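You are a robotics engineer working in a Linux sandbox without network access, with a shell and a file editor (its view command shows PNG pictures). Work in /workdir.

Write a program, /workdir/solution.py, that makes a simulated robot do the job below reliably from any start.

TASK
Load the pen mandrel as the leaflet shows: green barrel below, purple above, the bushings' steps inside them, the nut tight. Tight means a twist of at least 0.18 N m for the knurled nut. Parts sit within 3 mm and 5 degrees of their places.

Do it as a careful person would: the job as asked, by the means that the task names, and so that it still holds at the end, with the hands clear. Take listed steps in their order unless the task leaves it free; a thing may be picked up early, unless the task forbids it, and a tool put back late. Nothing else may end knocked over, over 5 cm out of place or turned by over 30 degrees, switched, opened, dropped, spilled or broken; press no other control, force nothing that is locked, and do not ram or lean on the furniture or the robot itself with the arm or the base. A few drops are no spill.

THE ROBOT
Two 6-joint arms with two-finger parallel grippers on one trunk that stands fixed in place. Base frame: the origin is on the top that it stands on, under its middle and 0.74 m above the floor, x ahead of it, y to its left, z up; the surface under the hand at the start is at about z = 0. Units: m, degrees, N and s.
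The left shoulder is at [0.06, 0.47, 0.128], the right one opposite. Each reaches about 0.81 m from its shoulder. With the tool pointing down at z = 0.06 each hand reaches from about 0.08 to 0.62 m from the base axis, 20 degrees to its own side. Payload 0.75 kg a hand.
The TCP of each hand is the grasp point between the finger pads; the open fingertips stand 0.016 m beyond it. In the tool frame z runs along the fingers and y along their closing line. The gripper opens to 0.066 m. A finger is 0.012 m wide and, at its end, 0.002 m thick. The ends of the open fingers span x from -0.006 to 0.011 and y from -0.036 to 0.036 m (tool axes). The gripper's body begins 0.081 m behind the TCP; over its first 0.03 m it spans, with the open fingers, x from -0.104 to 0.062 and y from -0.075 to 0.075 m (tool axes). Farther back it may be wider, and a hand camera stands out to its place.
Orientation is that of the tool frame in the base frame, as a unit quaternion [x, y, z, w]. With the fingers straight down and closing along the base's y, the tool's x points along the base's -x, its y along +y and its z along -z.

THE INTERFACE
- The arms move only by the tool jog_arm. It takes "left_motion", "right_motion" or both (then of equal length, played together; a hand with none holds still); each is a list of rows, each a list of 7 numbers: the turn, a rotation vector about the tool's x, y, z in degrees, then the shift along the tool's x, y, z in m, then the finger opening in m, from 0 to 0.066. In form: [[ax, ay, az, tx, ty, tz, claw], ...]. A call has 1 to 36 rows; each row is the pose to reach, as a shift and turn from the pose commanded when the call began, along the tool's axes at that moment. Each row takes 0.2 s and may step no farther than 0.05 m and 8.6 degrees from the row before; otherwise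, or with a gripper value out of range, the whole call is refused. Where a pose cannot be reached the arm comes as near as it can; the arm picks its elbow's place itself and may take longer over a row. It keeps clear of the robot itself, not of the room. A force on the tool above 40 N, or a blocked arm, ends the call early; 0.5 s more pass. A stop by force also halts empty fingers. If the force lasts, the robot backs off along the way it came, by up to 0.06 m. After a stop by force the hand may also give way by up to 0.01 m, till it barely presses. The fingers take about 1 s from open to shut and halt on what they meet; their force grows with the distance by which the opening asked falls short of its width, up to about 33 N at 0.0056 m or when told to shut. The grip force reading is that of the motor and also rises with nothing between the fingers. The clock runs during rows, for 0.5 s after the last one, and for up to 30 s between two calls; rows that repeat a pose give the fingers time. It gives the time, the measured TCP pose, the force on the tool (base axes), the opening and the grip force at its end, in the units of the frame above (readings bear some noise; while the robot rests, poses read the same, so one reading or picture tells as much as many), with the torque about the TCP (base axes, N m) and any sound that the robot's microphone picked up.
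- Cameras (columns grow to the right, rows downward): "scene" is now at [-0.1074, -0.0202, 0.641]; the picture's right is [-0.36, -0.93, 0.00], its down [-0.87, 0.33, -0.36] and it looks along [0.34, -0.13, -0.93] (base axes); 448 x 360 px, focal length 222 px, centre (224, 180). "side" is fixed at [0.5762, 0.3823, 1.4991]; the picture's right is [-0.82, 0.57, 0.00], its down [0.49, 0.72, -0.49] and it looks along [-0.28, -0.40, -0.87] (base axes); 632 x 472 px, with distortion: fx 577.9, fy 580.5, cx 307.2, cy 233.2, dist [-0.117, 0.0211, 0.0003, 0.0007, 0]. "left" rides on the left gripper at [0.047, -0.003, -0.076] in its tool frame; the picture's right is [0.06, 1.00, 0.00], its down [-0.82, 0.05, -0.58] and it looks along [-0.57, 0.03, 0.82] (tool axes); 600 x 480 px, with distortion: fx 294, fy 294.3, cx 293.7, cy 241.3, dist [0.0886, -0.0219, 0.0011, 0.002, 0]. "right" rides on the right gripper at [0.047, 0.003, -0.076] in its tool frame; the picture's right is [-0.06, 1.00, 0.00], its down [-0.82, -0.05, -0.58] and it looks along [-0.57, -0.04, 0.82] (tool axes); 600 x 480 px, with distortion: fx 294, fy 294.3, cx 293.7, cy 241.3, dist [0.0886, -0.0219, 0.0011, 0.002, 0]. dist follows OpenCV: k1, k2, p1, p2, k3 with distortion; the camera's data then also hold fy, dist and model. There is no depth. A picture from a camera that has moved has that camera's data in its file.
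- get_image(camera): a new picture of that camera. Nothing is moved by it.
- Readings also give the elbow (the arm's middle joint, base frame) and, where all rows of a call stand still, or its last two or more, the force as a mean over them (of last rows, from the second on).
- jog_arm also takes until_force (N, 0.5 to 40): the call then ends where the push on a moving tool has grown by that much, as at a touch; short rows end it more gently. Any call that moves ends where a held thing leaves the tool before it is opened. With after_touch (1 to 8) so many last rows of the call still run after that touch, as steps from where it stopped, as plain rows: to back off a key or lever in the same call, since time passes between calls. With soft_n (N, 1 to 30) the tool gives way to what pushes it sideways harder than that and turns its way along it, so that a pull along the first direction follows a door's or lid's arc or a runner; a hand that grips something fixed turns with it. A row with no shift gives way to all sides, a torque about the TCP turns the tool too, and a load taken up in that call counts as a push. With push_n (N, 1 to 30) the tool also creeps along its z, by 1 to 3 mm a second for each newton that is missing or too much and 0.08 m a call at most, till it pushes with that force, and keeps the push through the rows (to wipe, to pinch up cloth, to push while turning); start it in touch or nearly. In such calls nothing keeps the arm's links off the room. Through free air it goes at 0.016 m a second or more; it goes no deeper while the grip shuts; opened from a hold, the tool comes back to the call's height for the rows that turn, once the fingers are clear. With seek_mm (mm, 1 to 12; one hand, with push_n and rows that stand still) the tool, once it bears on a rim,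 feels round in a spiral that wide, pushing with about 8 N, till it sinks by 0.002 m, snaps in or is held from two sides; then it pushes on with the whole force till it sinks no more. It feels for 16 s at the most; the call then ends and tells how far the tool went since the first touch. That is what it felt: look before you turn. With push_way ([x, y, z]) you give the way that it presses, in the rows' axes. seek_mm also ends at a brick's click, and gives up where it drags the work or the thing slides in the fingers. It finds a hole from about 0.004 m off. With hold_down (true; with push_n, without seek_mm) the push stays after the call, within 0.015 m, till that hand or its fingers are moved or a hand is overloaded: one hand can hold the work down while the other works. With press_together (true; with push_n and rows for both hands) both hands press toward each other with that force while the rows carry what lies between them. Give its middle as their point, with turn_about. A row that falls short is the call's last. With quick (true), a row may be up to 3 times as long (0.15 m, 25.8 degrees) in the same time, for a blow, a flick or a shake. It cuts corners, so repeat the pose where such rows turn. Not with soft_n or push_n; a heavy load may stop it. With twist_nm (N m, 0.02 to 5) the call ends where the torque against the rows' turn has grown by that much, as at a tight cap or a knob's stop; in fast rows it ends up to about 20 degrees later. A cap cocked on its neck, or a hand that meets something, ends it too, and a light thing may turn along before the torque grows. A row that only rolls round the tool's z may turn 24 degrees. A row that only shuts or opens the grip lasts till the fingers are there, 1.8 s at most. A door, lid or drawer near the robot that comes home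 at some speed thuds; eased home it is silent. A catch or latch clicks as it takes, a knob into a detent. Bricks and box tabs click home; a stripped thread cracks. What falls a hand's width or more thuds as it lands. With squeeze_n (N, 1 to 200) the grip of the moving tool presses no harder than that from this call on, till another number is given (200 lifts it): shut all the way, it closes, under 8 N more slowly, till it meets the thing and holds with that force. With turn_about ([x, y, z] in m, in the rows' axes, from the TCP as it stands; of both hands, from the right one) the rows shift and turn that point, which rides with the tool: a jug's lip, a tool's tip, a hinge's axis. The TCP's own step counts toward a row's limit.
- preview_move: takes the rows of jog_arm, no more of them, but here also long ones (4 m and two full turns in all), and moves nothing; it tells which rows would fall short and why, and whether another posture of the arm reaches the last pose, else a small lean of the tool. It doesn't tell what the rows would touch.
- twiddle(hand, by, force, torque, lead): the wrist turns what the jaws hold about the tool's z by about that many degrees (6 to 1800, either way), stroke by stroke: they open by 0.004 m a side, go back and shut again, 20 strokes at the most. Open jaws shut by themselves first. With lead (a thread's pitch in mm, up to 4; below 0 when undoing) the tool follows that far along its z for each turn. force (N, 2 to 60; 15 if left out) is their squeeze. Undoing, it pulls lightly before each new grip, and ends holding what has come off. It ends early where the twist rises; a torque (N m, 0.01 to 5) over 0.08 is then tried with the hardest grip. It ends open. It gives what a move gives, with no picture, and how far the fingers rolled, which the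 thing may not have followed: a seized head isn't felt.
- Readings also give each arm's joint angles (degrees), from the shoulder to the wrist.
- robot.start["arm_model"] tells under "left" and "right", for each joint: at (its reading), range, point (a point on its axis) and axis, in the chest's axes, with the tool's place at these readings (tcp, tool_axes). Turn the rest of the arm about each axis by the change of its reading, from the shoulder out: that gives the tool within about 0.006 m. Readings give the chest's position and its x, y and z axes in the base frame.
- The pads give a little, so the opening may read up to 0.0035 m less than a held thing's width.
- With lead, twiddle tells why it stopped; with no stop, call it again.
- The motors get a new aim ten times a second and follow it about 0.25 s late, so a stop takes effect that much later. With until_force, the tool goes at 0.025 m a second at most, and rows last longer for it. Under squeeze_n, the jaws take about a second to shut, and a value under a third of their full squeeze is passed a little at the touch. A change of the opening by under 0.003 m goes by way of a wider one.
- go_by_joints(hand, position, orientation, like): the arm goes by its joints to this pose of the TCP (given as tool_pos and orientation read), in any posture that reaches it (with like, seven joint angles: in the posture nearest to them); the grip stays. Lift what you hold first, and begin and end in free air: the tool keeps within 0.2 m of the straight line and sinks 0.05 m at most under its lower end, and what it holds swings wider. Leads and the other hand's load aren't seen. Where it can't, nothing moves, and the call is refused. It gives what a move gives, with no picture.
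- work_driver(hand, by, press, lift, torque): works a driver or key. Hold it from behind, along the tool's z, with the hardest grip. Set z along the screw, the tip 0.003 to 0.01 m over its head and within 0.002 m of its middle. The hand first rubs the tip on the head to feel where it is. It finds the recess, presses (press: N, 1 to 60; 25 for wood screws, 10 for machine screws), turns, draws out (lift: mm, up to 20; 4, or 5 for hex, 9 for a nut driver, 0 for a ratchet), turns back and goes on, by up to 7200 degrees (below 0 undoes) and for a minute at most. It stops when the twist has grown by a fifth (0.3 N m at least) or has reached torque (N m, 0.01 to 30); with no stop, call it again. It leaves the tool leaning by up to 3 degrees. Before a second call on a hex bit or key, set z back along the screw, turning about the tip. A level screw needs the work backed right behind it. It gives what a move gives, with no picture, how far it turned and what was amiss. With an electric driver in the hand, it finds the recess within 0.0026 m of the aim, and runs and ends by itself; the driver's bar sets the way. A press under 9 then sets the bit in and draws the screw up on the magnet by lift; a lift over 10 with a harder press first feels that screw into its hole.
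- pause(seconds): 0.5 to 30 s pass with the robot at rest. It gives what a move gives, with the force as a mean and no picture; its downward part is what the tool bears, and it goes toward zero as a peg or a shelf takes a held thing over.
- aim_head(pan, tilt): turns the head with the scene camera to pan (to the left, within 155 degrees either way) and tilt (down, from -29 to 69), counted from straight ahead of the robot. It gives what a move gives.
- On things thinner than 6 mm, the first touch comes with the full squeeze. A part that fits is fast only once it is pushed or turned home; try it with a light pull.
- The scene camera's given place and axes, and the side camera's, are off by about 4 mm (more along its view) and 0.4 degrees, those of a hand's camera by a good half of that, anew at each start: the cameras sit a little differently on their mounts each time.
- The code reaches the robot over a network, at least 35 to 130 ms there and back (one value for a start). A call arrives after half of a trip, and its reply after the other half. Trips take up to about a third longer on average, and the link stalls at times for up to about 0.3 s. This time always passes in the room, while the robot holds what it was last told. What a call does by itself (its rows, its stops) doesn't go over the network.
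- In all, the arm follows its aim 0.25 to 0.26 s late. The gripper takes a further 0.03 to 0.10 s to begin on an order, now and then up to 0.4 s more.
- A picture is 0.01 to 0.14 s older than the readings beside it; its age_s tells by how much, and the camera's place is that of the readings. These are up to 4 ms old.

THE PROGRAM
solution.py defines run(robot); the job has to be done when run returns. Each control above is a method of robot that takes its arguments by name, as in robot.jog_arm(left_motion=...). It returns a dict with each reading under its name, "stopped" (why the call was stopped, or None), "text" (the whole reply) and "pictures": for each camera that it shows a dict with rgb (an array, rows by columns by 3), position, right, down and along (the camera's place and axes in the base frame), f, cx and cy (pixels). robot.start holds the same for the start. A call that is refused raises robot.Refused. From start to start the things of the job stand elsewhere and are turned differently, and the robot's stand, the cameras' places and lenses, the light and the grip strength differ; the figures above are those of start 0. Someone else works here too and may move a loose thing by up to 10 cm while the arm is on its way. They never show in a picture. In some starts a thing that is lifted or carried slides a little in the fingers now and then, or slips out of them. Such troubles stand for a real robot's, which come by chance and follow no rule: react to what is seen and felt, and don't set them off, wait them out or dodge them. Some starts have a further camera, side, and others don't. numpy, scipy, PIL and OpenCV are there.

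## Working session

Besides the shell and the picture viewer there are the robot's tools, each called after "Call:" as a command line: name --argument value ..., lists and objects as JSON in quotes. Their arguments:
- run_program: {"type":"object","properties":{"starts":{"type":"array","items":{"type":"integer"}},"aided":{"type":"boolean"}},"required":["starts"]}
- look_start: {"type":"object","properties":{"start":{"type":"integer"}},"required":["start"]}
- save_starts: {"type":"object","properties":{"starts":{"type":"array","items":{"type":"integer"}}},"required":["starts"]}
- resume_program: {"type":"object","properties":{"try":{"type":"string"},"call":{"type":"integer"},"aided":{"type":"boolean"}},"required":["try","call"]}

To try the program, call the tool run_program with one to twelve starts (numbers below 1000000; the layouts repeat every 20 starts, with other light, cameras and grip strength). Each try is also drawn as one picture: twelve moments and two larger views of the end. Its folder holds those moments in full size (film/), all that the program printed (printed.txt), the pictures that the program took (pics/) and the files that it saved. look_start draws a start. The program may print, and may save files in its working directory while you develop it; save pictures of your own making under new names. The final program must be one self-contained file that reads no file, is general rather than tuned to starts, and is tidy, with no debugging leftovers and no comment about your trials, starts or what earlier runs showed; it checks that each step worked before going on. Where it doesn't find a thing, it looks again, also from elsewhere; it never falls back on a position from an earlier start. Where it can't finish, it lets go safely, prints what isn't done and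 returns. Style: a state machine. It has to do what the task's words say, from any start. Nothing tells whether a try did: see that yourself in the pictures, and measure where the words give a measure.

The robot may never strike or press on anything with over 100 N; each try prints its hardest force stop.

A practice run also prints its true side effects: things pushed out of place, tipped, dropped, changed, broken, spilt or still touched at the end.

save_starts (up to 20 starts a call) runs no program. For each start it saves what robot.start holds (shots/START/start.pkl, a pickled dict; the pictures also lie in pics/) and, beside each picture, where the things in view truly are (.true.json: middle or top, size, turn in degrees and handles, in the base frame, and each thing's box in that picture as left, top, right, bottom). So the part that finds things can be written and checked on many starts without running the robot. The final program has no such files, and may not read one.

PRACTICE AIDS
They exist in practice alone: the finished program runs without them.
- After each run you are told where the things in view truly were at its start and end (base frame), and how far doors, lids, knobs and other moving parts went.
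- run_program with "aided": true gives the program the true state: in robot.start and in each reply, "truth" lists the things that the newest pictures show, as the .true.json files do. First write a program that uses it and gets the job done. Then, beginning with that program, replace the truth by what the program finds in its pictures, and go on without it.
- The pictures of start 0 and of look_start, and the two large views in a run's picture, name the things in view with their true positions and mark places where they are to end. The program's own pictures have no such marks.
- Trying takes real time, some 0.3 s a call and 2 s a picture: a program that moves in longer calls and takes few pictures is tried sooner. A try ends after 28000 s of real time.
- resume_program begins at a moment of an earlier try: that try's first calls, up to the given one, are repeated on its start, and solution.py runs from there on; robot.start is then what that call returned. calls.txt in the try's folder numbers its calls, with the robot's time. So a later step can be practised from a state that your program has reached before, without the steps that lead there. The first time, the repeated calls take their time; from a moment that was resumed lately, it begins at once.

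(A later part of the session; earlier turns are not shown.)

```bash
cd /workdir && cat src/g_job.py
```

```text
# ---------------------------------------------------------------- the job

OVER_TIP = 0.038        # how high fingers and parts pass over the rod's tip
UPRIGHT_DEPTH = 0.075   # how far below the tip the upright hand may go
LEAN = 55               # the lean at which the hand passes beside the rod
LEANING_FLOOR = 0.095   # the lowest that the leaning hand may go
PADS = np.array([3, 0, 7]) * MM
OPEN = 0.045
FULL_GRIP, LIGHT_GRIP = 200, 4
NUT_TORQUE = 0.26


def raised(pose, by):
    return pose[0] + by * UP, pose[1]


class Job:
    """The state machine. Each state is a method that returns the next one."""

    def __init__(self, robot):
        self.robot, self.arm = robot, Arm(robot)
        self.scene = None
        self.loose = []
        self.loaded = 0
        self.part = None
        self.tip = None

    # What is known

    @property
    def kind(self):
        return ORDER[self.loaded]

    @property
    def yaw(self):
        """The hand's heading at the rod."""
        return self.arm.outward(self.scene.foot)

    def stack(self, count):
        """The first parts, each on its seat."""
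        solids, top = [], self.scene.stand()[1].top
        for kind in ORDER[:count]:
            solids.append(Solid(kind.body, top - kind.sunk * UP))
            top = solids[-1].top
        return solids

    def held(self):
        return self.arm.held.out_of(*self.arm.pose)

    def clearance(self, pose, but=None):
        """The gap between the hand at this pose and the things on the board."""
        solids = [*self.scene.stand()[1:], *self.stack(self.loaded),
                  *(part.likeliest for part in self.loose if part is not but)]
        balls = [[*(solid.foot + solid.axis * height), solid.body.radius] for solid in solids
                 for height in np.arange(solid.body.length - 5 * MM, 0, -8 * MM)]
        balls += [[*(self.scene.foot + heading(yaw) * (DISC.radius - 0.011) + 0.011 * UP), 0.011]
                  for yaw in range(0, 360, 10)]
        return self.arm.gap(pose, np.array(balls))

    # Moving and looking

    def route(self, pose):
        """The poses that lead up, over the rod's tip and down to this one."""
        arm = self.arm
        hanging = arm.held.foot[2] if arm.held else 0.016
        height = self.scene.tip[2] + OVER_TIP + hanging
        ends = []
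        for position, axes in (arm.pose, pose):
            out = position - arm.shoulder
            over = arm.shoulder + heading(bearing(out)) * np.clip(np.hypot(*out[:2]), 0.17, 0.4)
            ends.append([(at_height(position, max(position[2], 0.12)), axes), (at_height(over, height), axes)])
        return [*ends[0], *reversed(ends[1]), pose]

    def go(self, pose, direct=False):
        if not self.arm.move(*([pose] if direct else self.route(pose))):
            raise Trouble("the hand did not get where it was sent")

    def look(self):
        picture = self.arm.picture()
        picture.balance(self.scene.board_points())
        return picture

    def over_rod(self, turn_by=0, back=0.0):
        yaw = self.yaw + turn_by
        return self.scene.tip + (OVER_TIP + 0.016) * UP - heading(yaw) * back, tool_axes(yaw)

    def beside_rod(self, height):
        return at_height(self.scene.foot - heading(self.yaw) * 0.045, height), tool_axes(self.yaw, LEAN - 5)

    def board_views(self):
        """Poses from which the hand camera looks across the board, two on either side of the mandrel."""
        scene = self.scene
        across = scene.yaw + 90 * np.sign((scene.board - self.arm.shoulder) @ heading(scene.yaw + 90))
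        for along in (0.21, 0.13, -0.13, -0.21):
            point = scene.board + heading(across + 90) * along - heading(across) * 0.012
            yield at_height(point, 0.17), tool_axes(across)

    def sight_rod(self, picture, hidden_by=()):
        """Lays the stand and what is on it over the picture. Gives the twist about the tip that this takes."""
        scene, stack = self.scene, self.stack(self.loaded)
        others = [*stack, *hidden_by]
        edges = np.vstack([scene.stand_edges(picture.eye, others),
                           *(solid.edges(picture.eye, [*others, scene.stand()[2]])[::2] for solid in stack)])
        ways = np.vstack([shifts_along(*np.diag([2, 2, 1.2]) * MM), turns_about(*np.diag([0.5, 0.5, 0.01]))])
        start = climb(lambda trials, width: picture.support(moved(edges, trials @ ways, scene.tip), width),
                      np.full(6, 1.2), (4, 3, 2.5, 2, 1.5, 1.2, 1))
        by = refine(picture, edges, scene.tip, ways, start)
        if picture.agreement(moved(edges, by, scene.tip)) < 0.45:
            raise Moved("the mandrel is not where it was")
        return by

    def sight_held(self, picture):
        position, axes = self.arm.pose
        solid, merit = locate_held(picture, self.held(), axes, position + axes @ PADS)
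        if merit > 0.42:
            self.arm.held = solid.into(position, axes)
        return merit > 0.42

    def carrying(self, foot):
        """The pose, at the hand's present lean, that holds the part's foot at this point."""
        axes = self.arm_axes
        return foot - axes @ self.arm.held.foot, axes

    # The states

    def find_mandrel(self):
        """Finds the board and the stand with the head's camera."""
        self.scene = find_scene(Picture(self.robot.start["pictures"]["scene"]))
        for pan, tilt in ((-40, 65), (-70, 60), (0, 60), (-30, 45), (30, 60)):
            if self.scene:
                break
            self.robot.aim_head(pan=pan, tilt=tilt)
            self.scene = find_scene(Picture(self.robot.get_image(camera="scene")["pictures"]["scene"]))
        if not self.scene:
            raise Trouble("the mandrel is not to be seen")
        return self.survey

    def survey(self):
        """Corrects the arm's readings against pictures of the stand and the board, and finds the parts in them."""
        arm, pictures = self.arm, []
        fingers = arm.find_fingers(arm.picture())
        poses = [self.over_rod(), self.over_rod(80), self.over_rod(-70, 0.02), self.beside_rod(0.16),
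                 *self.board_views()]
        for pose in poses:
            if not arm.in_reach(*self.route(pose)):
                continue
            self.go(pose, direct=self.is_free(pose))
            fingers = fingers or arm.find_fingers(arm.picture())
            pictures.append(self.look())
            doubt = 2 if len(pictures) == 1 else 1
            align(pictures[-1], self.scene.edges, doubt * np.repeat([np.radians(1.5), 4 * MM], 3))
            self.scene = calibrate(arm, self.scene, pictures)
        fits = [picture.agreement(self.scene.edges(picture.eye)) for picture in pictures]
        if not fingers or np.median(fits) < 0.6:
            raise Trouble("the pictures do not agree with the arm's readings")
        self.loose = find_parts(pictures, self.scene, set(ORDER[self.loaded:]))
        return self.choose

    def is_free(self, pose):
        return all(self.clearance(step) > 0.025 for step in self.arm.path([pose], 0.02))

    def search(self):
        """Looks over the board anew for the parts that are still loose."""
        pictures = []
        for pose in (self.over_rod(-70, 0.02), self.over_rod(80), *self.board_views()):
            if self.arm.in_reach(*self.route(pose)):
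                self.go(pose, direct=self.is_free(pose))
                pictures.append(self.look())
        self.loose = find_parts(pictures, self.scene, set(ORDER[self.loaded:]))
        return self.choose

    def pick_out(self):
        parts = [part for kind, part in assign(self.loose, ORDER[self.loaded:]) if kind is self.kind]
        if not parts:
            raise Trouble(f"the {self.kind.name} is not to be seen")
        return min(parts, key=lambda part: apart(part.likeliest.foot, self.arm.shoulder))

    def choose(self):
        self.part = self.pick_out()
        return self.approach

    def grasp(self, axes):
        solid, kind = self.part.solid[self.kind], self.kind
        pads = PADS * [kind is not NUT, 1, 1]
        return solid.foot + solid.axis * (kind.grip - PADS[2]) - axes @ pads, axes

    def posture(self):
        """The tool axes, as upright and as clear of everything as may be, with which the part can be reached."""
        foot = self.part.solid[self.kind].foot
        options = []
        for swing in range(-90, 91, 15):
            for lean in (0, -8, -16):
                axes = tool_axes(self.arm.outward(foot) + swing, lean)
                gap = min(self.clearance(raised(self.grasp(axes), lift), self.part) for lift in (0, 0.05, 0.12))
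                if gap > 4 * MM:
                    options.append((abs(swing) / 10 + abs(lean) + max(0.0, 0.025 - gap) / MM, swing, lean, axes))
        for *_, axes in sorted(options, key=lambda option: option[:3]):
            if self.arm.in_reach(*self.route(raised(self.grasp(axes), -3 * MM))):
                return axes
        raise Trouble(f"the {self.kind.name} is out of reach")

    def approach(self):
        """Goes over the part and makes sure of it from close by."""
        arm, part = self.arm, self.part
        arm.claw = OPEN
        self.arm_axes = self.posture()
        self.go(raised(self.grasp(self.arm_axes), 0.05))
        picture = self.look()
        close = {kind: locate(picture, kind, solid, 9 * MM) for kind, solid in part.solid.items()}
        if max(merit for _, merit in close.values()) < 0.5:
            raise Trouble(f"the {self.kind.name} is not where it was")
        for kind, (solid, merit) in close.items():
            part.solid[kind], part.merit[kind] = solid, (2 * part.merit[kind] + merit) / 3
        return self.pick_up if self.pick_out() is part else self.choose

    def pick_up(self):
        arm, part, kind = self.arm, self.part, self.kind
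        arm.move(raised(self.grasp(self.arm_axes), 6 * MM), pace=0.012)
        part.solid[kind], merit = locate(self.look(), kind, part.solid[kind], 5 * MM)
        if merit < 0.42:
            raise Trouble(f"the {kind.name} is not where it was")
        arm.settle(self.grasp(self.arm_axes), within=1 * MM)
        arm.grip(0.0, squeeze_n=FULL_GRIP)
        if abs(arm.opening + 0.5 * MM - 2 * kind.body.radius) > 3.5 * MM:
            raise Trouble(f"the {kind.name} is not between the fingers")
        arm.held = part.solid[kind].into(*arm.pose)
        arm.held.foot[1] = arm.held.axis[1] = 0
        self.loose.remove(part)
        arm.move(raised(arm.pose, 0.035), pace=0.008)
        return self.carry

    def hover(self, height):
        """Sets the hand's axes so that the held part is upright, and gives the pose with it over the tip."""
        along, _, down = self.arm.held.axis
        self.arm_axes = tool_axes(self.yaw, np.degrees(np.arctan2(-along, -down)))
        return self.carrying(self.tip + height * UP)

    def carry(self):
        """Takes the part over the rod, and measures there where both of them are."""
        self.tip = self.scene.tip
        self.go(self.hover(OVER_TIP))
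        picture = self.look()
        if not self.sight_held(picture):
            raise Trouble(f"the {self.kind.name} is not to be seen in the fingers")
        self.tip = self.scene.tip + self.sight_rod(picture, [self.held()])[3:]
        return self.thread

    def down_to(self, foot, force=12):
        """Lowers the held part till its foot is at this point or it bears on something. Gives what is left."""
        self.arm.move(self.carrying(foot), pace=0.005, until_force=force)
        return self.held().foot[2] - foot[2]

    def feel_in(self, spread):
        """Rubs the held part round on what it bears on, till it sinks in."""
        self.arm.stay(2, push_n=8, seek_mm=spread, push_way=(-UP @ self.arm.axes).tolist())
        self.arm.lag = np.zeros(6)

    def thread(self):
        """Slips the part over the rod's tip."""
        arm = self.arm
        arm.move(self.hover(4 * MM), pace=0.012)
        arm.settle(self.hover(4 * MM))
        if self.kind is NUT:
            return self.screw
        if self.down_to(self.tip - 0.016 * UP) > 0.011:
            self.feel_in(4)
            if self.held().foot[2] > self.tip[2] - 3 * MM:
                raise Trouble(f"the {self.kind.name} does not go on the rod")
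        return self.lower

    def on_rod(self, height):
        return at_height(self.tip, height + self.tip[2] - self.scene.tip[2])

    def lower(self):
        """Slides the part down to its seat, or as near to it as the hand may go, and lets go."""
        arm = self.arm
        seat = self.on_rod(self.stack(self.loaded + 1)[-1].foot[2])
        floor = self.tip[2] - UPRIGHT_DEPTH
        if self.carrying(seat)[0][2] < floor - 0.01:
            self.lean_back()
            floor = LEANING_FLOOR
        short = max(0.0, floor - self.carrying(seat)[0][2])
        if self.kind in (GREEN, PURPLE):
            self.down_to(seat + (STEP + 4 * MM) * UP)
            arm.settle(self.carrying(seat + (STEP + 4 * MM) * UP), within=0.5 * MM)
        if self.down_to(seat + (short + 1 * MM) * UP) > 2 * MM and self.kind.sunk:
            self.feel_in(3)
        self.let_go()
        return self.check

    def lean_back(self):
        """Swings the hand out of the rod's way; the part stays on the rod and turns between the pads."""
        arm = self.arm
        pads = np.array([*(arm.held.foot + arm.held.axis * (PADS[2] - arm.held.foot[2]) / arm.held.axis[2])[:2], PADS[2]])
        centre = self.tip - 0.05 * UP
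        grip = np.linalg.norm(arm.held.foot - pads)
        self.down_to(centre - grip * UP)
        arm.stay(3, squeeze_n=LIGHT_GRIP)
        slack = np.degrees(2 * (self.kind.body.bore - SHAFT.radius) / self.kind.body.length)
        first = np.degrees(np.arcsin(self.arm_axes[:, 2] @ heading(self.yaw)))
        leans = [*np.arange(first, LEAN + slack, 3.0)[1:], LEAN + slack, LEAN + slack / 2, LEAN]
        for part in np.array_split(leans, 3):
            if not arm.follow([(centre - tool_axes(self.yaw, lean) @ pads, tool_axes(self.yaw, lean)) for lean in part]):
                raise Trouble("the hand could not lean back")
        arm.stay(3, squeeze_n=FULL_GRIP)
        self.arm_axes = tool_axes(self.yaw, LEAN)
        arm.held = Solid(self.kind.body, centre - grip * UP).into(centre - self.arm_axes @ pads, self.arm_axes)

    def let_go(self):
        """Opens the fingers and takes the hand off the rod."""
        arm = self.arm
        arm.held = None
        arm.grip(OPEN)
        if arm.axes[2, 2] > -0.8:
            self.go(self.beside_rod(arm.position[2] + 0.015), direct=True)
        else:
            self.go((at_height(arm.position, self.over_rod()[0][2]), arm.axes), direct=True)

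    def view_stack(self):
        """A picture of the mandrel from the side, with its camera placed by the stand."""
        pose = self.beside_rod(0.16)
        self.go(pose, direct=self.arm.axes[2, 2] > -0.8)
        picture = self.look()
        by = self.sight_rod(picture)
        back = turn(-by[:3])
        picture.eye = self.scene.tip + back @ (picture.eye - self.scene.tip - by[3:])
        picture.axes = back @ picture.axes
        return picture

    def rise(self, picture, index):
        """How far a part sits above its seat; None if it isn't on the rod."""
        *below, solid = self.stack(index + 1)
        edges = solid.edges(picture.eye, [self.scene.stand()[2]])
        edges = edges[edges[:, 2] > solid.foot[2] + ORDER[index].sunk * ORDER[index].socketed - 0.1 * MM]
        play = solid.body.bore - SHAFT.radius
        trials = np.array([[*(heading(self.yaw + 90)[:2] * side), lift] for side in np.linspace(-play, play, 9)
                           for lift in np.arange(-4, 16, 0.25) * MM])
        level = np.abs(edges[:, 5]) < 0.5
        merit = sum(picture.support(shifted(edges[which], trials)) for which in (level, ~level)) / 2
        return trials[merit.argmax(), 2] if merit.max() > 0.35 else None

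    def check(self):
        """Looks from the side whether the part has reached its seat."""
        rise = self.rise(self.view_stack(), self.loaded)
        if rise is None:
            raise Trouble(f"the {self.kind.name} is not on the rod")
        if rise > 2.5 * MM:
            self.stuck = rise
            return self.reseat
        self.loaded += 1
        return self.choose if self.loaded < len(ORDER) else self.finish

    def reseat(self):
        """Takes hold of a part that has caught on a rim, and works it down."""
        arm = self.arm
        seat = self.stack(self.loaded + 1)[-1]
        self.arm_axes = axes = tool_axes(self.yaw, LEAN)
        pads = self.on_rod(seat.middle[2] + self.stuck)
        pose = pads - axes @ PADS, axes
        self.go((pose[0] - heading(self.yaw) * 0.035, axes), direct=True)
        arm.move(pose, pace=0.01)
        arm.settle(pose)
        arm.grip(0.0, squeeze_n=FULL_GRIP)
        arm.held = Solid(seat.body, self.on_rod(seat.foot[2] + self.stuck)).into(*arm.pose)
        self.feel_in(3)
        self.let_go()
        return self.check

    def screw(self):
        """Sets the nut on the thread and turns it till it is tight."""
        arm = self.arm
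        self.down_to(self.tip - 4 * MM * UP, force=8)
        arm.held = None
        for _ in range(4):
            arm.call(self.robot.twiddle, hand="right", by=1800, force=15, torque=NUT_TORQUE, lead=THREAD_PITCH)
            if "twist" in arm.reply["text"]:
                break
        arm.claw, arm.lag = OPEN, np.zeros(6)
        self.let_go()
        return self.check

    def finish(self):
        self.go(self.over_rod(0, 0.1))
        return None


def run(robot):
    job = Job(robot)
    state, troubles = job.find_mandrel, 0
    while state:
        try:
            state = state()
        except Trouble as trouble:
            print(trouble)
            return
```

```bash
cd /workdir && cat dev/build.py dev/logwrap.py dev/trace.py dev/calls.py dev/replay.py dev/dbg.py dev/mont.py dev/kin.py; ls runs; ls runs/* | head -80
```

```text
import sys,glob
src=''.join(open(f).read() for f in sorted(glob.glob('/workdir/src/*.py')))
mode=sys.argv[1] if len(sys.argv)>1 else 'dev'
if mode!='final':
    src+=open('/workdir/dev/logwrap.py').read()+open('/workdir/dev/trace.py').read()
    if mode!='dev': src+=f"\n_RESUME=('/workdir/runs/{mode}/log.pkl',{int(sys.argv[2])})\n"
open('/workdir/solution.py','w').write(src)
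compile(src,'solution.py','exec'); print(len(src.splitlines()),'lines')


# ---- dev logging
import pickle as _pickle
class _Log:
    def __init__(s, robot, replay=None):
        s._r = robot; s.Refused = robot.Refused; s.start = robot.start; s.calls = []; s.replay = replay or []
        if replay: s.start = replay.pop(0)[2]
        s.calls.append(('start', {}, s._pack(s.start)))
    @staticmethod
    def _pack(r):
        r = dict(r)
        if r.get('pictures'):
            r['pictures'] = {c: dict(p, rgb=cv2.imencode('.png', p['rgb'])[1]) for c, p in r['pictures'].items() if c in ('right', 'scene')}
        return r
    def __getattr__(s, name):
        def call(**kw):
            if s.replay:
                n, _, r = s.replay.pop(0)
                assert n == name, (n, name)
            else:
                try: r = getattr(s._r, name)(**kw)
                except s.Refused as e:
                    s.calls.append((name, kw, dict(refused=str(e)))); raise
            s.calls.append((name, kw, s._pack(r)))
            if 'refused' in r: raise s.Refused(r['refused'])
            return r
        return call
def _load(path):
    L = _pickle.load(open(path, 'rb'))
    for n, kw, r in L:
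        for p in (r.get('pictures') or {}).values(): p['rgb'] = cv2.imdecode(p['rgb'], 1)
    return L
_run = run
_LOG = None
def run(robot):
    global _LOG
    _LOG = _Log(robot, _load(_RESUME[0])[:_RESUME[1] + 1] if _RESUME else None)
    try: _run(_LOG)
    finally: _pickle.dump(_LOG.calls, open('log.pkl', 'wb'))
_RESUME = None


# ---- dev tracing
import time as _time, functools as _ft
np.set_printoptions(precision=4, suppress=True, linewidth=200)
_N=[0]
def _ov(name,pic,sets,around=None,half=110,sc=2):
    im=cv2.resize((255*(pic.rgb[...,::-1]/255.)**.75).astype(np.uint8),None,fx=sc,fy=sc,interpolation=cv2.INTER_CUBIC)
    for edges,col in zip(sets,[(0,0,255),(0,255,255),(255,255,0)]):
        uv=pic.project(edges[:,:3]); ok=pic.shows(uv)
        for u in (uv[ok]+.5)*sc-.5: cv2.circle(im,(int(round(u[0]*16)),int(round(u[1]*16))),13,col,-1,cv2.LINE_AA,4)
    if around is not None:
        c=(np.clip(pic.project(around),half,pic.size-half)*sc).astype(int); h=half*sc
        im=im[c[1]-h:c[1]+h,c[0]-h:c[0]+h]
    im=im[::-1,::-1].copy(); _N[0]+=1
    cv2.putText(im,f'{_N[0]} c{len(_LOG.calls)-1} {name}',(3,16),0,.55,(255,255,255),2)
    cv2.imwrite(f'ov{_N[0]:03d}_{name.split()[0]}.jpg',im,[1,92])
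def _wrap(owner,name,after,before=None):
    f=owner[name] if isinstance(owner,dict) else getattr(owner,name,None)
    if f is None: return
    @_ft.wraps(f)
    def g(*a,**k):
        if before: before(*a,**k)
        r=f(*a,**k)
        if after: after(r,*a,**k)
        return r
    if isinstance(owner,dict): owner[name]=g
    else: setattr(owner,name,g)
def _truth(job):
    for n,kw,r in reversed(_LOG.calls):
        if r.get('truth'):
            st=[t for t in r['truth'] if t['name']=='mandrel stand']
            if not st: return
            c=np.array(st[0]['centre'])
            o=[f"{t['name']} {((np.array(t['centre'])-c)[:2]*1e3).round().tolist()} z{t.get('foot_top_z')} t{t.get('tilt')}" for t in r['truth'] if np.linalg.norm((np.array(t['centre'])-c)[:2])<.03 and 'board' not in t['name'] and 'stand' not in t['name']]
            print('      truth:',c[:2],'yaw',st[0]['yaw'],'; '.join(o)); return
def _state(name):
    def before(job,*a,**k):
        print(f"[{len(_LOG.calls)-1}] t={getattr(job.arm,'reply',{}).get('time')} {name}", ORDER[job.loaded].name if job.loaded<8 else '',flush=True)
    _wrap(Job,name,None,before)
for _n in 'find_mandrel survey search choose approach pick_up carry thread lower check reseat screw finish lean_back feel_in let_go refind recover give_up put_down lay_aside confirm tighten'.split(): _state(_n)
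def _call(r,arm,control,**k):
    rep=arm.reply
    x=[a for a in rep['text'].split('\n') if not a.startswith(('time','left_','right_','chest','head','right joints','left joints'))]
    opts={a:b for a,b in k.items() if a not in('right_motion','push_way')}
    if x or opts or not r: print(f'   [{len(_LOG.calls)-1}]',opts,'p',arm.position,'f',arm.force,'w',arm.opening,x or '')
_wrap(Arm,'call',_call)
_wrap(Arm,'settle',lambda r,arm,pose,**k: print('      settle',r,(twist(*arm.pose,*pose)*([57.3]*3+[1e3]*3)).round(1)))
def _loc(r,pic,kind,solid,reach):
    print(f'      locate {kind.name} {r[1]:.2f} by',((r[0].foot-solid.foot)*1e3).round(1))
    if r[1]>.5 or reach<.006: _ov(f'loc {kind.name} {r[1]:.2f}',pic,[outline(kind,r[0],pic.eye)],r[0].middle)
_wrap(globals(),'locate',_loc)
def _held(r,pic,solid,axes,pads):
    print(f'      held {r[1]:.2f} foot by',((r[0].foot-solid.foot)@axes*1e3).round(1),'axis',np.degrees(solid.axis@axes)[:2].round(1),'->',np.degrees(r[0].axis@axes)[:2].round(1))
    _ov(f'held {r[1]:.2f}',pic,[r[0].edges(pic.eye)],r[0].middle)
_wrap(globals(),'locate_held',_held)
def _rod(by,job,pic,hidden_by=()):
    e=moved(job.scene.stand_edges(pic.eye,[*job.stack(job.loaded),*hidden_by]),by,job.scene.tip)
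    print('      rod',(by*([57.3]*3+[1e3]*3)).round(1),'agr %.2f'%pic.agreement(e)); _truth(job)
    if hidden_by: _ov('rod',pic,[e],job.scene.tip)
_wrap(Job,'sight_rod',_rod)
def _rise(r,job,pic,i):
    print('      rise',ORDER[i].name,None if r is None else round(r*1e3,1))
    so=job.stack(i+1)[-1]
    if i==job.loaded: _ov('rise',pic,[shifted(so.edges(pic.eye),[0,0,r or 0]),job.scene.stand_edges(pic.eye,job.stack(i+1))],so.middle)
_wrap(Job,'rise',_rise)
def _found(r,pics,scene,kinds):
    print('      scene',scene)
    for p in r: print('      ',p.likeliest.foot,{k.name:round(float(m),2) for k,m in p.merit.items()})
_wrap(globals(),'find_parts',_found)
_wrap(globals(),'calibrate',lambda sc,arm,s0,pics: print('      cal',np.round([p.agreement(sc.edges(p.eye)) for p in pics],2),np.degrees(arm.errors[:5]).round(1)))
_wrap(Job,'down_to',lambda r,job,foot,**k: print('      down_to %.4f left %.1f'%(foot[2],r*1e3)))
_wrap(Job,'posture',lambda r,job: print('      posture yaw %.0f lean %.0f'%(bearing(-r[:,0]),np.degrees(np.arcsin(-r[2,0])))))
from dbg import *
L=load(sys.argv[1])
for k in range(int(sys.argv[2]),min(len(L),int(sys.argv[3]))):
    n,kw,r=L[k]
    x=[a for a in r.get('text','').split('\n') if not a.startswith(('time','left_','right_','chest','head','right joints','left joints'))]
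    print(k,n,len(kw.get('right_motion',[])),{a:b for a,b in kw.items() if a!='right_motion'},r.get('time',''),r.get('right_tool_pos',''),r.get('right_joint angles',''),r.get('right_ft_force',''),r.get('right_ft_torque',''),x if n!='get_image' else '')
# offline replay of a run's own program over its log; gives job at the point where the log ends (or at call n)
import sys,os,pickle,glob,io,contextlib
class End(Exception): pass
def replay(run,upto=None,quiet=True,src=None):
    os.makedirs('/tmp/rp',exist_ok=True); os.chdir('/tmp/rp')
    G={'__name__':'sol'}
    import types; m=types.ModuleType('sol'); sys.modules['sol']=m; G=m.__dict__
    exec(compile(src or open(f'/workdir/runs/{run}/solution.py').read(),'sol','exec'),G)
    L=G['_load'](f'/workdir/runs/{run}/log.pkl')[:None if upto is None else upto+1]
    class R:
        Refused=ValueError; start=None
        def __getattr__(s,n): raise End()
    jobs=[]; init=G['Job'].__init__
    def i2(s,*a): jobs.append(s); init(s,*a)
    G['Job'].__init__=i2
    G['_LOG']=G['_Log'](R(),L)
    with contextlib.redirect_stdout(io.StringIO() if quiet else sys.stdout):
        try: G['_run'](G['_LOG'])
        except End: pass
    return G,jobs[0]
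import sys,glob,pickle
sys.path.insert(0,'/workdir/dev')
src=''.join(open(f).read() for f in sorted(glob.glob('/workdir/src/*.py')))
exec(compile(src,'src','exec'),globals())
from mont import mont
np.set_printoptions(precision=4, suppress=True, linewidth=200)
def overlay(pic,edges,sc=1,around=None,half=60,col=(0,0,255),im=None,flip=True):
    if im is None:
        im=cv2.resize((255*(pic.rgb[...,::-1]/255.)**.75).astype(np.uint8),None,fx=sc,fy=sc,interpolation=cv2.INTER_CUBIC)
    uv=pic.project(edges[:,:3]); ok=pic.shows(uv)
    for u in (uv[ok]+.5)*sc-.5: cv2.circle(im,(int(round(u[0]*16)),int(round(u[1]*16))),10 if sc<2 else 16,col,-1,cv2.LINE_AA,4)
    if around is not None:
        c=(np.clip(pic.project(around),half,pic.size-half)*sc).astype(int); h=half*sc
        im=im[c[1]-h:c[1]+h,c[0]-h:c[0]+h]
    return im[::-1,::-1].copy() if flip else im
def load(run):
    L=pickle.load(open(f'/workdir/runs/{run}/log.pkl','rb'))
    for n,kw,r in L:
        for p in (r.get('pictures') or {}).values(): p['rgb']=cv2.imdecode(p['rgb'],1)
    return L
def scatter(x,y,c=None,W=300,H=240,title=''):
    im=np.full((H,W,3),255,np.uint8); x=np.asarray(x);y=np.asarray(y); mx=abs(x).max()*1.1+1e-9; my=abs(y).max()*1.1+1e-9
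    cv2.line(im,(0,H//2),(W,H//2),(200,)*3); cv2.line(im,(W//2,0),(W//2,H),(200,)*3); cv2.rectangle(im,(0,0),(W-1,H-1),(0,0,0))
    for i in range(len(x)):
        k=0 if c is None else float(np.clip(c[i],-1,1))
        cv2.circle(im,(int(W/2*(1+x[i]/mx)),int(H/2*(1-y[i]/my))),3,(int(255*max(-k,0)),int(200*(1-abs(k))),int(255*max(k,0))),-1,cv2.LINE_AA)
    cv2.putText(im,f'{title} x{mx:.2f} y{my:.2f}',(3,14),0,.45,(0,0,0)); return im
class Fake: pass
def pictures_of(run):
    L=load(run); r=Fake(); r.start=L[0][2]; A=Arm(r); A.find_fingers(A.picture(r.start['pictures']['right'])); P=[]
    for k,(n,kw,rep) in enumerate(L):
        if 'right_tool_pos' in rep: A.read(rep)
        if n=='get_image' and 'right' in rep['pictures']: P.append(A.picture(rep['pictures']['right'])); P[-1].call=k; P[-1].opening=A.opening
    return L,A,P
import sys,cv2,numpy as np
def mont(files,out,cols=3,scale=1.0,rot=False,label=True):
    ims=[]
    for f in files:
        im=cv2.imread(f) if isinstance(f,str) else f
        if rot: im=im[::-1,::-1].copy()
        im=cv2.resize(im,None,fx=scale,fy=scale,interpolation=cv2.INTER_CUBIC if scale>1 else cv2.INTER_AREA)
        if label and isinstance(f,str): cv2.putText(im,f.split('/')[-1][:-4],(3,14),0,0.5,(0,255,255),1)
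        ims.append(im)
    H=max(i.shape[0] for i in ims);W=max(i.shape[1] for i in ims)
    rows=(len(ims)+cols-1)//cols
    o=np.zeros((rows*H,cols*W,3),np.uint8)
    for k,i in enumerate(ims): o[k//cols*H:k//cols*H+i.shape[0],k%cols*W:k%cols*W+i.shape[1]]=i
    cv2.imwrite(out,o)
if __name__=='__main__':
    mont(sys.argv[5:],sys.argv[1],int(sys.argv[2]),float(sys.argv[3]),sys.argv[4]=='r')
import numpy as np, pickle
from scipy.spatial.transform import Rotation as Rot
from scipy.optimize import least_squares
np.set_printoptions(precision=4, suppress=True, linewidth=200)
S=pickle.load(open('/workdir/shots/0/start.pkl','rb'))
CH=np.array([0,0,0.1282])
def fk(q,side='right',pts=False):
    m=S['arm_model'][side]
    R=np.eye(3); t=np.zeros(3); P=[]
    for i in range(7):
        a=np.array(m['axis'][i]); p=np.array(m['point'][i])
        P.append(R@p+t+CH)
        if np.linalg.norm(a)<.5: continue
        Ri=Rot.from_rotvec(a/np.linalg.norm(a)*np.radians(q[i]-m['at'][i])).as_matrix()
        t=t+R@(p-Ri@p); R=R@Ri
    tcp=R@np.array(m['tcp'])+t+CH; TR=R@np.array(m['tool_axes']).T
    return (tcp,TR,P) if pts else (tcp,TR)
def ik(p,R,q0,side='right'):
    m=S['arm_model'][side]; idx=[0,1,3,4,5,6]
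    lo=np.array([m['range'][i][0] for i in idx]); hi=np.array([m['range'][i][1] for i in idx])
    def f(x):
        q=np.zeros(7); q[idx]=x
        a,B=fk(q,side)
        return np.r_[(a-p)*1000,Rot.from_matrix(B@R.T).as_rotvec()*200]
    r=least_squares(f,np.clip(np.array(q0,float)[idx],lo+.1,hi-.1),bounds=(lo,hi))
    q=np.zeros(7); q[idx]=r.x
    return q,np.linalg.norm(r.fun)
def tool_R(yaw, tilt, roll=0):
    R0=np.array([[-1,0,0],[0,1,0],[0,0,-1.]])
    return Rot.from_euler('z',yaw,degrees=True).as_matrix()@Rot.from_euler('y',-tilt,degrees=True).as_matrix()@R0@Rot.from_euler('z',roll,degrees=True).as_matrix()
if __name__=='__main__':
    T={'rod':(0.2,-0.23),'spA':(0.165,-0.34),'ebA':(0.165,-0.4),'green':(0.235,-0.37),'nut':(0.2,-0.46),'spB':(0.165,-0.12),'ebB':(0.165,-0.06),'dbl':(0.165,0),'purple':(0.235,-0.09)}
    for n,(x,y) in T.items():
        yaw=np.degrees(np.arctan2(y+.47,x-.06))
        for z in ([0.05,0.15,0.26] if n=='rod' else [0.03]):
            out=[]
            for tilt in (0,20,30,45,60,75):
                q,e=ik(np.array([x,y,z]),tool_R(yaw,tilt),[yaw,-10,0,110,0,60,0])
                out.append(f"{tilt}:[{q[1]:.0f},{q[3]:.0f},{q[5]:.0f}]"+('' if e<1 else f' X{e:.0f}'))
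            print(n,z,f'yaw{yaw:.0f}',' '.join(out))
002_start0
003_start0
004_start0
005_start0
006_start0
007_start0
008_start1
008_start14
008_start16
008_start2
008_start3
008_start6
009_start1
009_start2
009_start6
010_start6
runs/002_start0:
calls.txt
film
film.png
l0.png
l1.png
leaf0.png
leaf1.png
leaf2.png
leaf3.png
log.pkl
pics
printed.txt
r0.png
sc1.png
sc2.png
sd2.png
solution.py
top0.png
top1.png

runs/003_start0:
calls.txt
db0.png
db1.png
db2.png
db3.png
db4.png
db5.png
db6.png
db7.png
db8.png
eb0.png
eb1.png
eb2.png
film
film.png
gr0.png
gr1.png
gr2.png
log.pkl
nut0.png
nut1.png
nut2.png
pics
printed.txt
pu0.png
pu1.png
pu2.png
solution.py
sp0.png
sp1.png
sp2.png
st0.png
st1.png
st2.png
tip0.png
tip1.png
tip2.png
tip3.png
tip4.png

runs/004_start0:
calls.txt
claw0.png
claw15.png
claw20.png
claw30.png
claw5.png
claw50.png
film
film.png
log.pkl
pics
printed.txt
rad0_4.png
rad1_8.png
rad2_4.png
rad3_0.png
rad4_-4.png
```

```bash
cd /workdir && cat runs/009_start1/printed.txt | cut -c1-260 | head -330
```

```text
[0] t=None find_mandrel black spacer
[0] t=None survey black spacer
      cal [0.67] [ 0.  -0.2 -1.2 -0.5  0.2]
      cal [0.66 0.58] [-0.2 -0.1 -1.3 -0.9 -0. ]
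      cal [0.76 0.76 0.68] [-1.3  1.  -1.4 -0.2 -2.9]
      cal [0.88 0.89 0.87 0.92] [-0.1 -0.1 -0.7 -0.6 -3.5]
      cal [0.89 0.88 0.89 0.92 0.88] [-0.2 -0.5 -0.7 -0.5 -3.5]
      cal [0.89 0.88 0.88 0.88 0.83 0.79] [-0.1 -0.1 -0.7 -0.7 -3.3]
      cal [0.89 0.87 0.88 0.86 0.87 0.76 0.81] [ 0.2  0.3 -0.7 -1.  -3.5]
      cal [0.89 0.87 0.88 0.86 0.88 0.76 0.82 0.72] [ 0.1  0.4 -0.7 -1.  -3.5]
      scene Scene(board=array([ 0.2016, -0.2312,  0.016 ]), yaw=np.float64(89.95636681420244), foot=array([ 0.2019, -0.231 ,  0.016 ]))
       [ 0.1665 -0.4017  0.014 ] {'lower end bushing': 0.76, 'upper end bushing': 0.66, 'double bushing': 0.59, 'black spacer': 0.43}
       [ 0.2364 -0.3711  0.014 ] {'green barrel': 0.76}
       [ 0.1671 -0.121   0.014 ] {'black spacer': 0.73, 'lower end bushing': 0.41, 'upper end bushing': 0.4, 'double bushing': 0.36}
       [ 0.1666 -0.3418  0.014 ] {'black spacer': 0.73, 'lower end bushing': 0.46, 'upper end bushing': 0.45, 'double bushing': 0.42}
       [ 0.2017 -0.4618  0.014 ] {'knurled nut': 0.72}
       [ 0.1669 -0.0608  0.016 ] {'upper end bushing': 0.7, 'double bushing': 0.58, 'lower end bushing': 0.45, 'black spacer': 0.43}
       [ 0.2369 -0.0914  0.014 ] {'purple barrel': 0.68}
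       [ 0.1678 -0.0008  0.016 ] {'double bushing': 0.58, 'upper end bushing': 0.53, 'lower end bushing': 0.47, 'black spacer': 0.39}
[25] t=54.4 choose black spacer
[25] t=54.4 approach black spacer
      posture yaw 20 lean 0
      locate black spacer 0.70 by [0.2 0.3 0.3]
      locate lower end bushing 0.36 by [ 3.2 -1.3  0. ]
      locate upper end bushing 0.32 by [-6.  -0.8  0. ]
      locate double bushing 0.35 by [-5.8 -1.2  0.1]
[30] t=82.3 pick_up black spacer
      locate black spacer 0.57 by [0.1 0.1 0.4]
      settle True [-0.1 -0.2  0.2 -0.3 -0.7 -0.1]
   [34] {'squeeze_n': 200} p [ 0.1691 -0.3403  0.0339] f [3.7 3.  1.2] w 0.0175 
[35] t=89.3 carry black spacer
      held 0.66 foot by [ 0.4 -0.1 -1.2] axis [ 0.2 -0. ] -> [1.8 0.3]
      rod [ 0.1  0.1  0.   0.2  0.3 -1.4] agr 0.83
      truth: [ 0.2  -0.23] yaw -90.0 black spacer [1.0, 0.0] z[0.274, 0.294] t1
[37] t=93.1 thread black spacer
      settle True [-0.1 -0.2 -0.4  0.2  0.3 -0.1]
   [43] {'until_force': 12} p [ 0.2042 -0.2281  0.2375] f [4.6 3.  5.4] w 0.0175 
      down_to 0.2196 left -0.1
[43] t=100.6 lower black spacer
[43] t=100.6 lean_back black spacer
   [44] {'until_force': 12} p [ 0.2039 -0.2286  0.1917] f [-1.4 -1.2  4.2] w 0.0175 
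      down_to 0.1745 left -0.8
   [45] {'squeeze_n': 4} p [ 0.2042 -0.2283  0.1911] f [-1.6  0.1  4.8] w 0.0179 
   [49] {'squeeze_n': 200} p [ 0.201  -0.233   0.1921] f [-3.6 -5.7 -0.5] w 0.0172 
   [50] {'until_force': 12} p [ 0.2006 -0.2327  0.0969] f [-0.3  0.6  4.8] w 0.0172 
      down_to 0.0783 left 0.9
[50] t=116.8 let_go black spacer
[52] t=120.0 check black spacer
      rod [ 0.1  0.1 -0.   0.2 -0.3  0.4] agr 0.86
      truth: [ 0.2  -0.23] yaw -90.0 black spacer [1.0, 0.0] z[0.05, 0.07] t0
      rise black spacer 0.0
[54] t=121.0 choose lower end bushing
[54] t=121.0 approach lower end bushing
      posture yaw 33 lean -16
      locate lower end bushing 0.79 by [0.3 0.4 0.2]
      locate upper end bushing 0.67 by [-0.5 -0.9 -0.3]
      locate double bushing 0.72 by [-0.   0.3 -0.4]
      locate black spacer 0.61 by [ 1.2  0.6 -0. ]
[71] t=129.9 pick_up lower end bushing
      locate lower end bushing 0.69 by [0.  0.1 0.1]
      settle True [-0.1  0.2 -0.   0.3 -0.9 -0.3]
   [75] {'squeeze_n': 200} p [ 0.1706 -0.3977  0.0329] f [0.4 1.3 7.8] w 0.0151 
[76] t=136.7 carry lower end bushing
      held 0.53 foot by [-1.6 -0.  -1.3] axis [15.7  0. ] -> [23.9  0.2]
      rod [-0.   0.3  0.   1.5  1.1 -0.4] agr 0.63
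      truth: [ 0.2  -0.23] yaw -90.0 end bushing [0.0, -1.0] z[0.269, 0.291] t1; black spacer [1.0, 0.0] z[0.05, 0.07] t0
[78] t=140.3 thread lower end bushing
      settle True [ 0.1  0.1  0.3  0.7 -0.2 -0.7]
   [85] {'until_force': 12} p [ 0.206  -0.2253  0.2406] f [2.7 5.  5.7] w 0.015 ["stopped in row 5 (right hand): the force on the tool changed by as much as was asked; the commanded pose now lies on the row's line, as far along as the tool got"]
      down_to 0.2206 left 2.9
[85] t=149.3 lower lower end bushing
[85] t=149.3 lean_back lower end bushing
   [86] {'until_force': 12} p [ 0.2059 -0.2255  0.1914] f [0.7 3.8 4.8] w 0.0146 
      down_to 0.1746 left -0.2
   [87] {'squeeze_n': 4} p [ 0.206  -0.2259  0.1889] f [2.2 5.3 3.3] w 0.0152 
   [91] {'squeeze_n': 200} p [ 0.2026 -0.2319  0.1925] f [-4.  -2.8 -4.4] w 0.0143 
   [92] {'until_force': 12} p [ 0.2002 -0.2311  0.1187] f [-0.6  4.4  6.4] w 0.0143 ["right hand out of reach, approached as far as the arm can: row 16 (row 16: the arm can't take that pose from this posture; short by 0.003 m and 0.0 degrees)"]
      down_to 0.0773 left 22.7
[92] t=166.5 let_go lower end bushing
[94] t=169.1 check lower end bushing
      rod [ 0.2 -0.  -0.  -0.3 -1.5  0.4] agr 0.77
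      truth: [ 0.2  -0.23] yaw -90.0 end bushing [0.0, 0.0] z[0.07, 0.091] t0; black spacer [1.0, 0.0] z[0.05, 0.07] t0
      rise lower end bushing 1.0
[96] t=169.9 choose green barrel
[96] t=169.9 approach green barrel
      posture yaw 29 lean 0
      locate green barrel 0.55 by [ 0.4 -0.4  0.2]
[99] t=176.2 pick_up green barrel
      locate green barrel 0.58 by [-0.1 -0.1  0.8]
      settle True [-0.1  0.  -0.   0.2  0.2 -0.7]
   [105] {'squeeze_n': 200} p [ 0.2393 -0.3708  0.0519] f [-3.1 -2.8 -0.4] w 0.0196 
[106] t=184.0 carry green barrel
      held 0.69 foot by [ 0.2 -0.1 -0.5] axis [ 0.1 -0. ] -> [ 0.4 -0. ]
      rod [ 0.   0.2  0.   0.7  0.4 -1.4] agr 0.82
      truth: [ 0.2  -0.23] yaw -90.0 end bushing [0.0, 0.0] z[0.07, 0.091] t0; green pen barrel [0.0, 2.0] z[0.273, 0.327] t0; black spacer [1.0, 0.0] z[0.05, 0.07] t0
[108] t=187.4 thread green barrel
      settle True [ 0.1 -0.1 -0.2 -0.1  0.1  1.3]
   [111] {'until_force': 12} p [ 0.2036 -0.2277  0.2556] f [4.7 6.1 3.9] w 0.0192 
      down_to 0.2196 left -0.4
[111] t=192.8 lower green barrel
[111] t=192.8 lean_back green barrel
   [112] {'until_force': 12} p [ 0.204  -0.2283  0.1937] f [-0.2  1.3  4. ] w 0.0191 
      down_to 0.1563 left 1.1
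   [113] {'squeeze_n': 4} p [ 0.2041 -0.2282  0.1927] f [0.  1.1 3.9] w 0.0198 
   [117] {'squeeze_n': 200} p [ 0.2014 -0.2327  0.1904] f [-4.  -6.4 -4.2] w 0.019 
   [118] {'until_force': 12} p [ 0.1994 -0.2329  0.13  ] f [ 0.  -0.6  4.6] w 0.019 
      down_to 0.0936 left 0.6
      settle True [-0.1 -0.  -0.  -0.1  0.6 -1.3]
   [124] {'until_force': 12} p [ 0.1995 -0.2342  0.1201] f [-0.8 -3.3  8.9] w 0.019 
      down_to 0.0836 left 0.7
[124] t=214.4 let_go green barrel
[126] t=217.1 check green barrel
      rod [ 0.1  0.1 -0.  -0.1 -1.3  0.6] agr 0.71
      truth: [ 0.2  -0.23] yaw -90.0 end bushing [1.0, 0.0] z[0.07, 0.091] t0; green pen barrel [1.0, 0.0] z[0.084, 0.138] t0; black spacer [1.0, 0.0] z[0.05, 0.07] t0
      rise green barrel 0.2
[128] t=218.0 choose double bushing
[128] t=218.0 approach double bushing
      posture yaw 77 lean 0
      locate double bushing 0.65 by [0.2 0.1 0.1]
      locate upper end bushing 0.60 by [1.5 2.8 0.1]
      locate lower end bushing 0.57 by [ 0.4 -0.3  0.1]
      locate black spacer 0.52 by [-1.3  2.  -0. ]
[131] t=224.6 pick_up double bushing
      locate double bushing 0.61 by [0.2 0.1 0.3]
      settle True [ 0.1  0.  -0.1  0.5  0.6  0.8]
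   [139] {'squeeze_n': 200} p [0.1679 0.0016 0.0426] f [0.8 2.8 0.4] w 0.015 
[140] t=234.4 carry double bushing
      held 0.65 foot by [ 0.5 -0.1 -1.4] axis [0.2 0. ] -> [1.  0.3]
      rod [ 0.   0.1  0.   0.9  0.3 -1.4] agr 0.76
      truth: [ 0.2  -0.23] yaw -90.0 end bushing [1.0, 0.0] z[0.07, 0.091] t0; green pen barrel [1.0, 0.0] z[0.084, 0.138] t0; double bushing [-1.0, -3.0] z[0.276, 0.304] t1; black spacer [1.0, 0.0] z[0.05, 0.07] t0
[142] t=238.0 thread double bushing
      settle True [-0.  -0.2 -0.1 -0.1  0.1  0.3]
   [147] {'until_force': 12} p [ 0.2039 -0.2286  0.2439] f [5.3 6.8 3.6] w 0.015 
      down_to 0.2196 left -0.5
[147] t=245.2 lower double bushing
   [148] {'until_force': 12} p [ 0.2042 -0.2285  0.1627] f [-1.3  0.1 10.9] w 0.015 
      down_to 0.1368 left 1.0
[148] t=249.5 let_go double bushing
[150] t=252.4 check double bushing
      rod [-0.3  0.2 -0.   1.2  0.6  1. ] agr 0.76
      truth: [ 0.201 -0.23 ] yaw -90.0 end bushing [0.0, 0.0] z[0.07, 0.091] t0; green pen barrel [0.0, 0.0] z[0.084, 0.138] t0; double bushing [0.0, 0.0] z[0.131, 0.159] t0; black spacer [0.0, 0.0] z[0.05, 0.07] t0
      rise double bushing 0.0
[152] t=256.3 choose purple barrel
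[152] t=256.3 approach purple barrel
      posture yaw 65 lean 0
      locate purple barrel 0.72 by [0.6 0.2 0.6]
[155] t=262.5 pick_up purple barrel
      locate purple barrel 0.64 by [ 0.  -0.1  0.6]
      settle True [ 0.  -0.3  0.1 -0.4  0.2 -0.4]
   [161] {'squeeze_n': 200} p [ 0.24   -0.0873  0.0467] f [-2.  -3.6  0.1] w 0.0193 
[162] t=270.4 carry purple barrel
      held 0.69 foot by [-0.9 -0.2 -0.2] axis [-0.3  0. ] -> [0.4 0.2]
      rod [-0.   0.1  0.   1.1  0.7 -1.5] agr 0.76
      truth: [ 0.201 -0.23 ] yaw -90.0 green pen barrel [0.0, 0.0] z[0.084, 0.138] t0; double bushing [0.0, 0.0] z[0.131, 0.159] t0; purple pen barrel [-2.0, -1.0] z[0.273, 0.318] t1; black spacer [0.0, 0.0] z[0.05, 0.07] t0
[164] t=273.9 thread purple barrel
      settle True [-0.1  0.  -0.1 -0.2 -0.1 -1.1]
   [170] {'until_force': 12} p [ 0.2045 -0.2262  0.2511] f [3.7 6.  4. ] w 0.0193 
      down_to 0.2195 left 0.3
[170] t=281.7 lower purple barrel
   [171] {'until_force': 12} p [ 0.2057 -0.2263  0.1921] f [0.1 1.  3.4] w 0.0193 
      down_to 0.1615 left -0.7
      settle True [-0.   0.1  0.1 -0.3  0.2  0.2]
   [177] {'until_force': 12} p [ 0.2049 -0.227   0.1843] f [ 1.8  1.1 11.8] w 0.0193 
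      down_to 0.1515 left 1.5
[177] t=289.9 let_go purple barrel
[179] t=292.9 check purple barrel
      rod [-0.4  0.3 -0.   1.1  0.7  1. ] agr 0.67
      truth: [ 0.201 -0.23 ] yaw -90.0 end bushing [0.0, 0.0] z[0.07, 0.091] t0; green pen barrel [0.0, 0.0] z[0.084, 0.138] t0; double bushing [0.0, 0.0] z[0.131, 0.159] t0; purple pen barrel [0.0, 0.0] z[0.152, 0.196] t0; black spacer [0.0, 0.0] z[0.05, 0.07
      rise purple barrel -0.2
[181] t=296.6 choose upper end bushing
[181] t=296.6 approach upper end bushing
      posture yaw 75 lean 0
      locate upper end bushing 0.59 by [ 0.9  0.2 -0.1]
      locate double bushing 0.47 by [ 0.6  0.4 -0.2]
      locate lower end bushing 0.58 by [1.5 5.2 0.1]
      locate black spacer 0.48 by [ 0.4  2.3 -0.2]
[184] t=303.2 pick_up upper end bushing
      locate upper end bushing 0.55 by [ 0.5 -0.1  0.4]
      settle True [ 0.4  0.2 -0.3  0.6  0.6  0.8]
   [189] {'squeeze_n': 200} p [ 0.1689 -0.0575  0.0448] f [-0.3 -0.9 -0.1] w 0.0149 
[190] t=311.0 carry upper end bushing
      held 0.68 foot by [ 0.4 -0.  -0.7] axis [0.3 0. ] -> [-1.7  0.1]
      rod [ 0.   0.1 -0.   0.9  0.2 -1.2] agr 0.77
      truth: [ 0.201 -0.23 ] yaw -90.0 green pen barrel [0.0, 0.0] z[0.084, 0.138] t0; double bushing [0.0, 0.0] z[0.131, 0.159] t0; purple pen barrel [0.0, 0.0] z[0.152, 0.196] t0; end bushing [-2.0, -1.0] z[0.275, 0.296] t179; black spacer [0.0, 0.0] z[0.05,
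[192] t=314.6 thread upper end bushing
      settle True [ 0.1 -0.   0.3  0.1  0.2 -0.6]
   [198] {'until_force': 12} p [ 0.2041 -0.2288  0.2468] f [4.1 5.9 4.6] w 0.0149 
      down_to 0.2198 left -0.9
[198] t=322.5 lower upper end bushing
   [199] {'until_force': 12} p [ 0.2042 -0.2287  0.2174] f [1.8 2.1 6.3] w 0.0149 
      down_to 0.1888 left 0.7
[199] t=324.6 let_go upper end bushing
[201] t=327.4 check upper end bushing
      rod [-0.3  0.2 -0.   1.1  0.6  0.8] agr 0.75
      truth: [ 0.201 -0.23 ] yaw -90.0 end bushing [0.0, 0.0] z[0.07, 0.091] t0; green pen barrel [0.0, 0.0] z[0.084, 0.138] t0; double bushing [0.0, 0.0] z[0.131, 0.159] t0; purple pen barrel [0.0, 0.0] z[0.152, 0.196] t0; end bushing [-1.0, 0.0] z[0.189, 0.2
      rise upper end bushing 0.2
[203] t=331.0 choose black spacer
[203] t=331.0 approach black spacer
      posture yaw 88 lean 0
      locate black spacer 0.67 by [0.7 0.4 0.3]
      locate lower end bushing 0.37 by [ 3.7  5.1 -0.1]
      locate upper end bushing 0.41 by [-1.5 -7.7  0.1]
      locate double bushing 0.36 by [ 1.9 -6.4  0.1]
[206] t=337.9 pick_up black spacer
      locate black spacer 0.53 by [ 0.  -0.2  0.5]
      settle True [-0.3  0.1  0.1  0.2 -0.4  0.1]
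   [210] {'squeeze_n': 200} p [ 0.1677 -0.1174  0.0344] f [0.8 2.  5.7] w 0.0172 
[211] t=344.7 carry black spacer
      held 0.67 foot by [ 0.3 -0.  -0.7] axis [-0.2 -0. ] -> [1.4 0.2]
      rod [ 0.   0.1  0.   1.1  0.5 -1.1] agr 0.76
      truth: [ 0.201 -0.23 ] yaw -90.0 black spacer [-2.0, -1.0] z[0.274, 0.294] t1; end bushing [0.0, 0.0] z[0.07, 0.091] t0; green pen barrel [0.0, 0.0] z[0.084, 0.138] t0; double bushing [0.0, 0.0] z[0.131, 0.159] t0; purple pen barrel [0.0, 0.0] z[0.152, 0
[213] t=348.1 thread black spacer
      settle True [ 0.4  0.1 -0.   0.1 -0.4 -0.4]
   [216] {'until_force': 12} p [ 0.2046 -0.2272  0.2389] f [3.7 6.2 4. ] w 0.0172 
      down_to 0.2199 left 0.2
[216] t=353.8 lower black spacer
   [217] {'until_force': 12} p [ 0.2047 -0.2274  0.2301] f [3.  3.3 6.7] w 0.0172 
      down_to 0.2099 left 1.4
[217] t=355.0 let_go black spacer
[219] t=357.6 check black spacer
      rod [-0.3  0.3 -0.   1.4  0.7  0.9] agr 0.59
      truth: [ 0.201 -0.23 ] yaw -90.0 black spacer [-1.0, 0.0] z[0.21, 0.23] t0; end bushing [0.0, 0.0] z[0.07, 0.091] t0; green pen barrel [0.0, 0.0] z[0.084, 0.138] t0; double bushing [0.0, 0.0] z[0.131, 0.159] t0; purple pen barrel [0.0, 0.0] z[0.152, 0.19
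      rise black spacer -0.8
[221] t=361.3 choose knurled nut
[221] t=361.3 approach knurled nut
      posture yaw 3 lean 0
      locate knurled nut 0.64 by [-0.  -0.4  0.4]
[224] t=368.4 pick_up knurled nut
      locate knurled nut 0.60 by [0.  0.3 0.6]
      settle True [-0.  -0.1  0.2 -0.1 -0.7  0.5]
   [228] {'squeeze_n': 200} p [ 0.2017 -0.4612  0.0352] f [ 2.  -0.6  5.2] w 0.0271 
[229] t=374.3 carry knurled nut
      held 0.72 foot by [ 1.2  0.1 -1. ] axis [ 0.1 -0. ] -> [-2.1  0.2]
      rod [ 0.   0.1 -0.   0.9  0.5 -1. ] agr 0.75
      truth: [ 0.201 -0.23 ] yaw -90.0 black spacer [-1.0, 0.0] z[0.21, 0.23] t0; end bushing [0.0, 0.0] z[0.07, 0.091] t0; green pen barrel [0.0, 0.0] z[0.084, 0.138] t0; double bushing [0.0, 0.0] z[0.131, 0.159] t0; purple pen barrel [0.0, 0.0] z[0.152, 0.19
[231] t=378.8 thread knurled nut
      settle True [ 0.1 -0.3 -0.  -0.   0.3  1. ]
[237] t=385.9 screw knurled nut
   [238] {'until_force': 8} p [ 0.2027 -0.231   0.2566] f [-0.9 -1.4 -4.5] w 0.0266 ["stopped in row 2 (right hand): the force on the tool changed by as much as was asked; the commanded pose now lies on the row's line, as far along as the tool got"]
      down_to 0.2320 left 5.3
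   [239] {'hand': 'right', 'by': 1800, 'force': 15, 'torque': 0.26, 'lead': 1.27} p [ 0.2032 -0.2294  0.2533] f [1.6 3.8 1.2] w 0.0658 ['fingers rolled: 522.0', 'strokes: 5']
   [240] {'hand': 'right', 'by': 1800, 'force': 15, 'torque': 0.26, 'lead': 1.27} p [ 0.2026 -0.2314  0.2537] f [-0.6 -0.7 -0.9] w 0.042 ['fingers rolled: 420.0', 'strokes: 7']
   [241] {'hand': 'right', 'by': 1800, 'force': 15, 'torque': 0.26, 'lead': 1.27} p [ 0.2027 -0.2309  0.2548] f [1.2 1.6 0.9] w 0.0421 ['fingers rolled: 900.0', 'strokes: 6']
   [242] {'hand': 'right', 'by': 1800, 'force': 15, 'torque': 0.26, 'lead': 1.27} p [ 0.2025 -0.2283  0.2544] f [0.7 0.  1.2] w 0.0409 ['fingers rolled: 235.0', 'strokes: 4', 'stopped: the twist at the wrist rose to the torque asked for']
[242] t=631.2 let_go knurled nut
[244] t=633.6 check knurled nut
      rod [-0.4  0.2  0.  -0.1  2.5  0.9] agr 0.52
      truth: [ 0.199 -0.228] yaw -93.0 black spacer [0.0, 0.0] z[0.21, 0.23] t0; end bushing [0.0, 0.0] z[0.07, 0.091] t0; green pen barrel [1.0, 0.0] z[0.084, 0.138] t0; double bushing [1.0, 0.0] z[0.131, 0.159] t0; purple pen barrel [0.0, 0.0] z[0.152, 0.196
      rise knurled nut 0.5
[246] t=637.5 finish 
```

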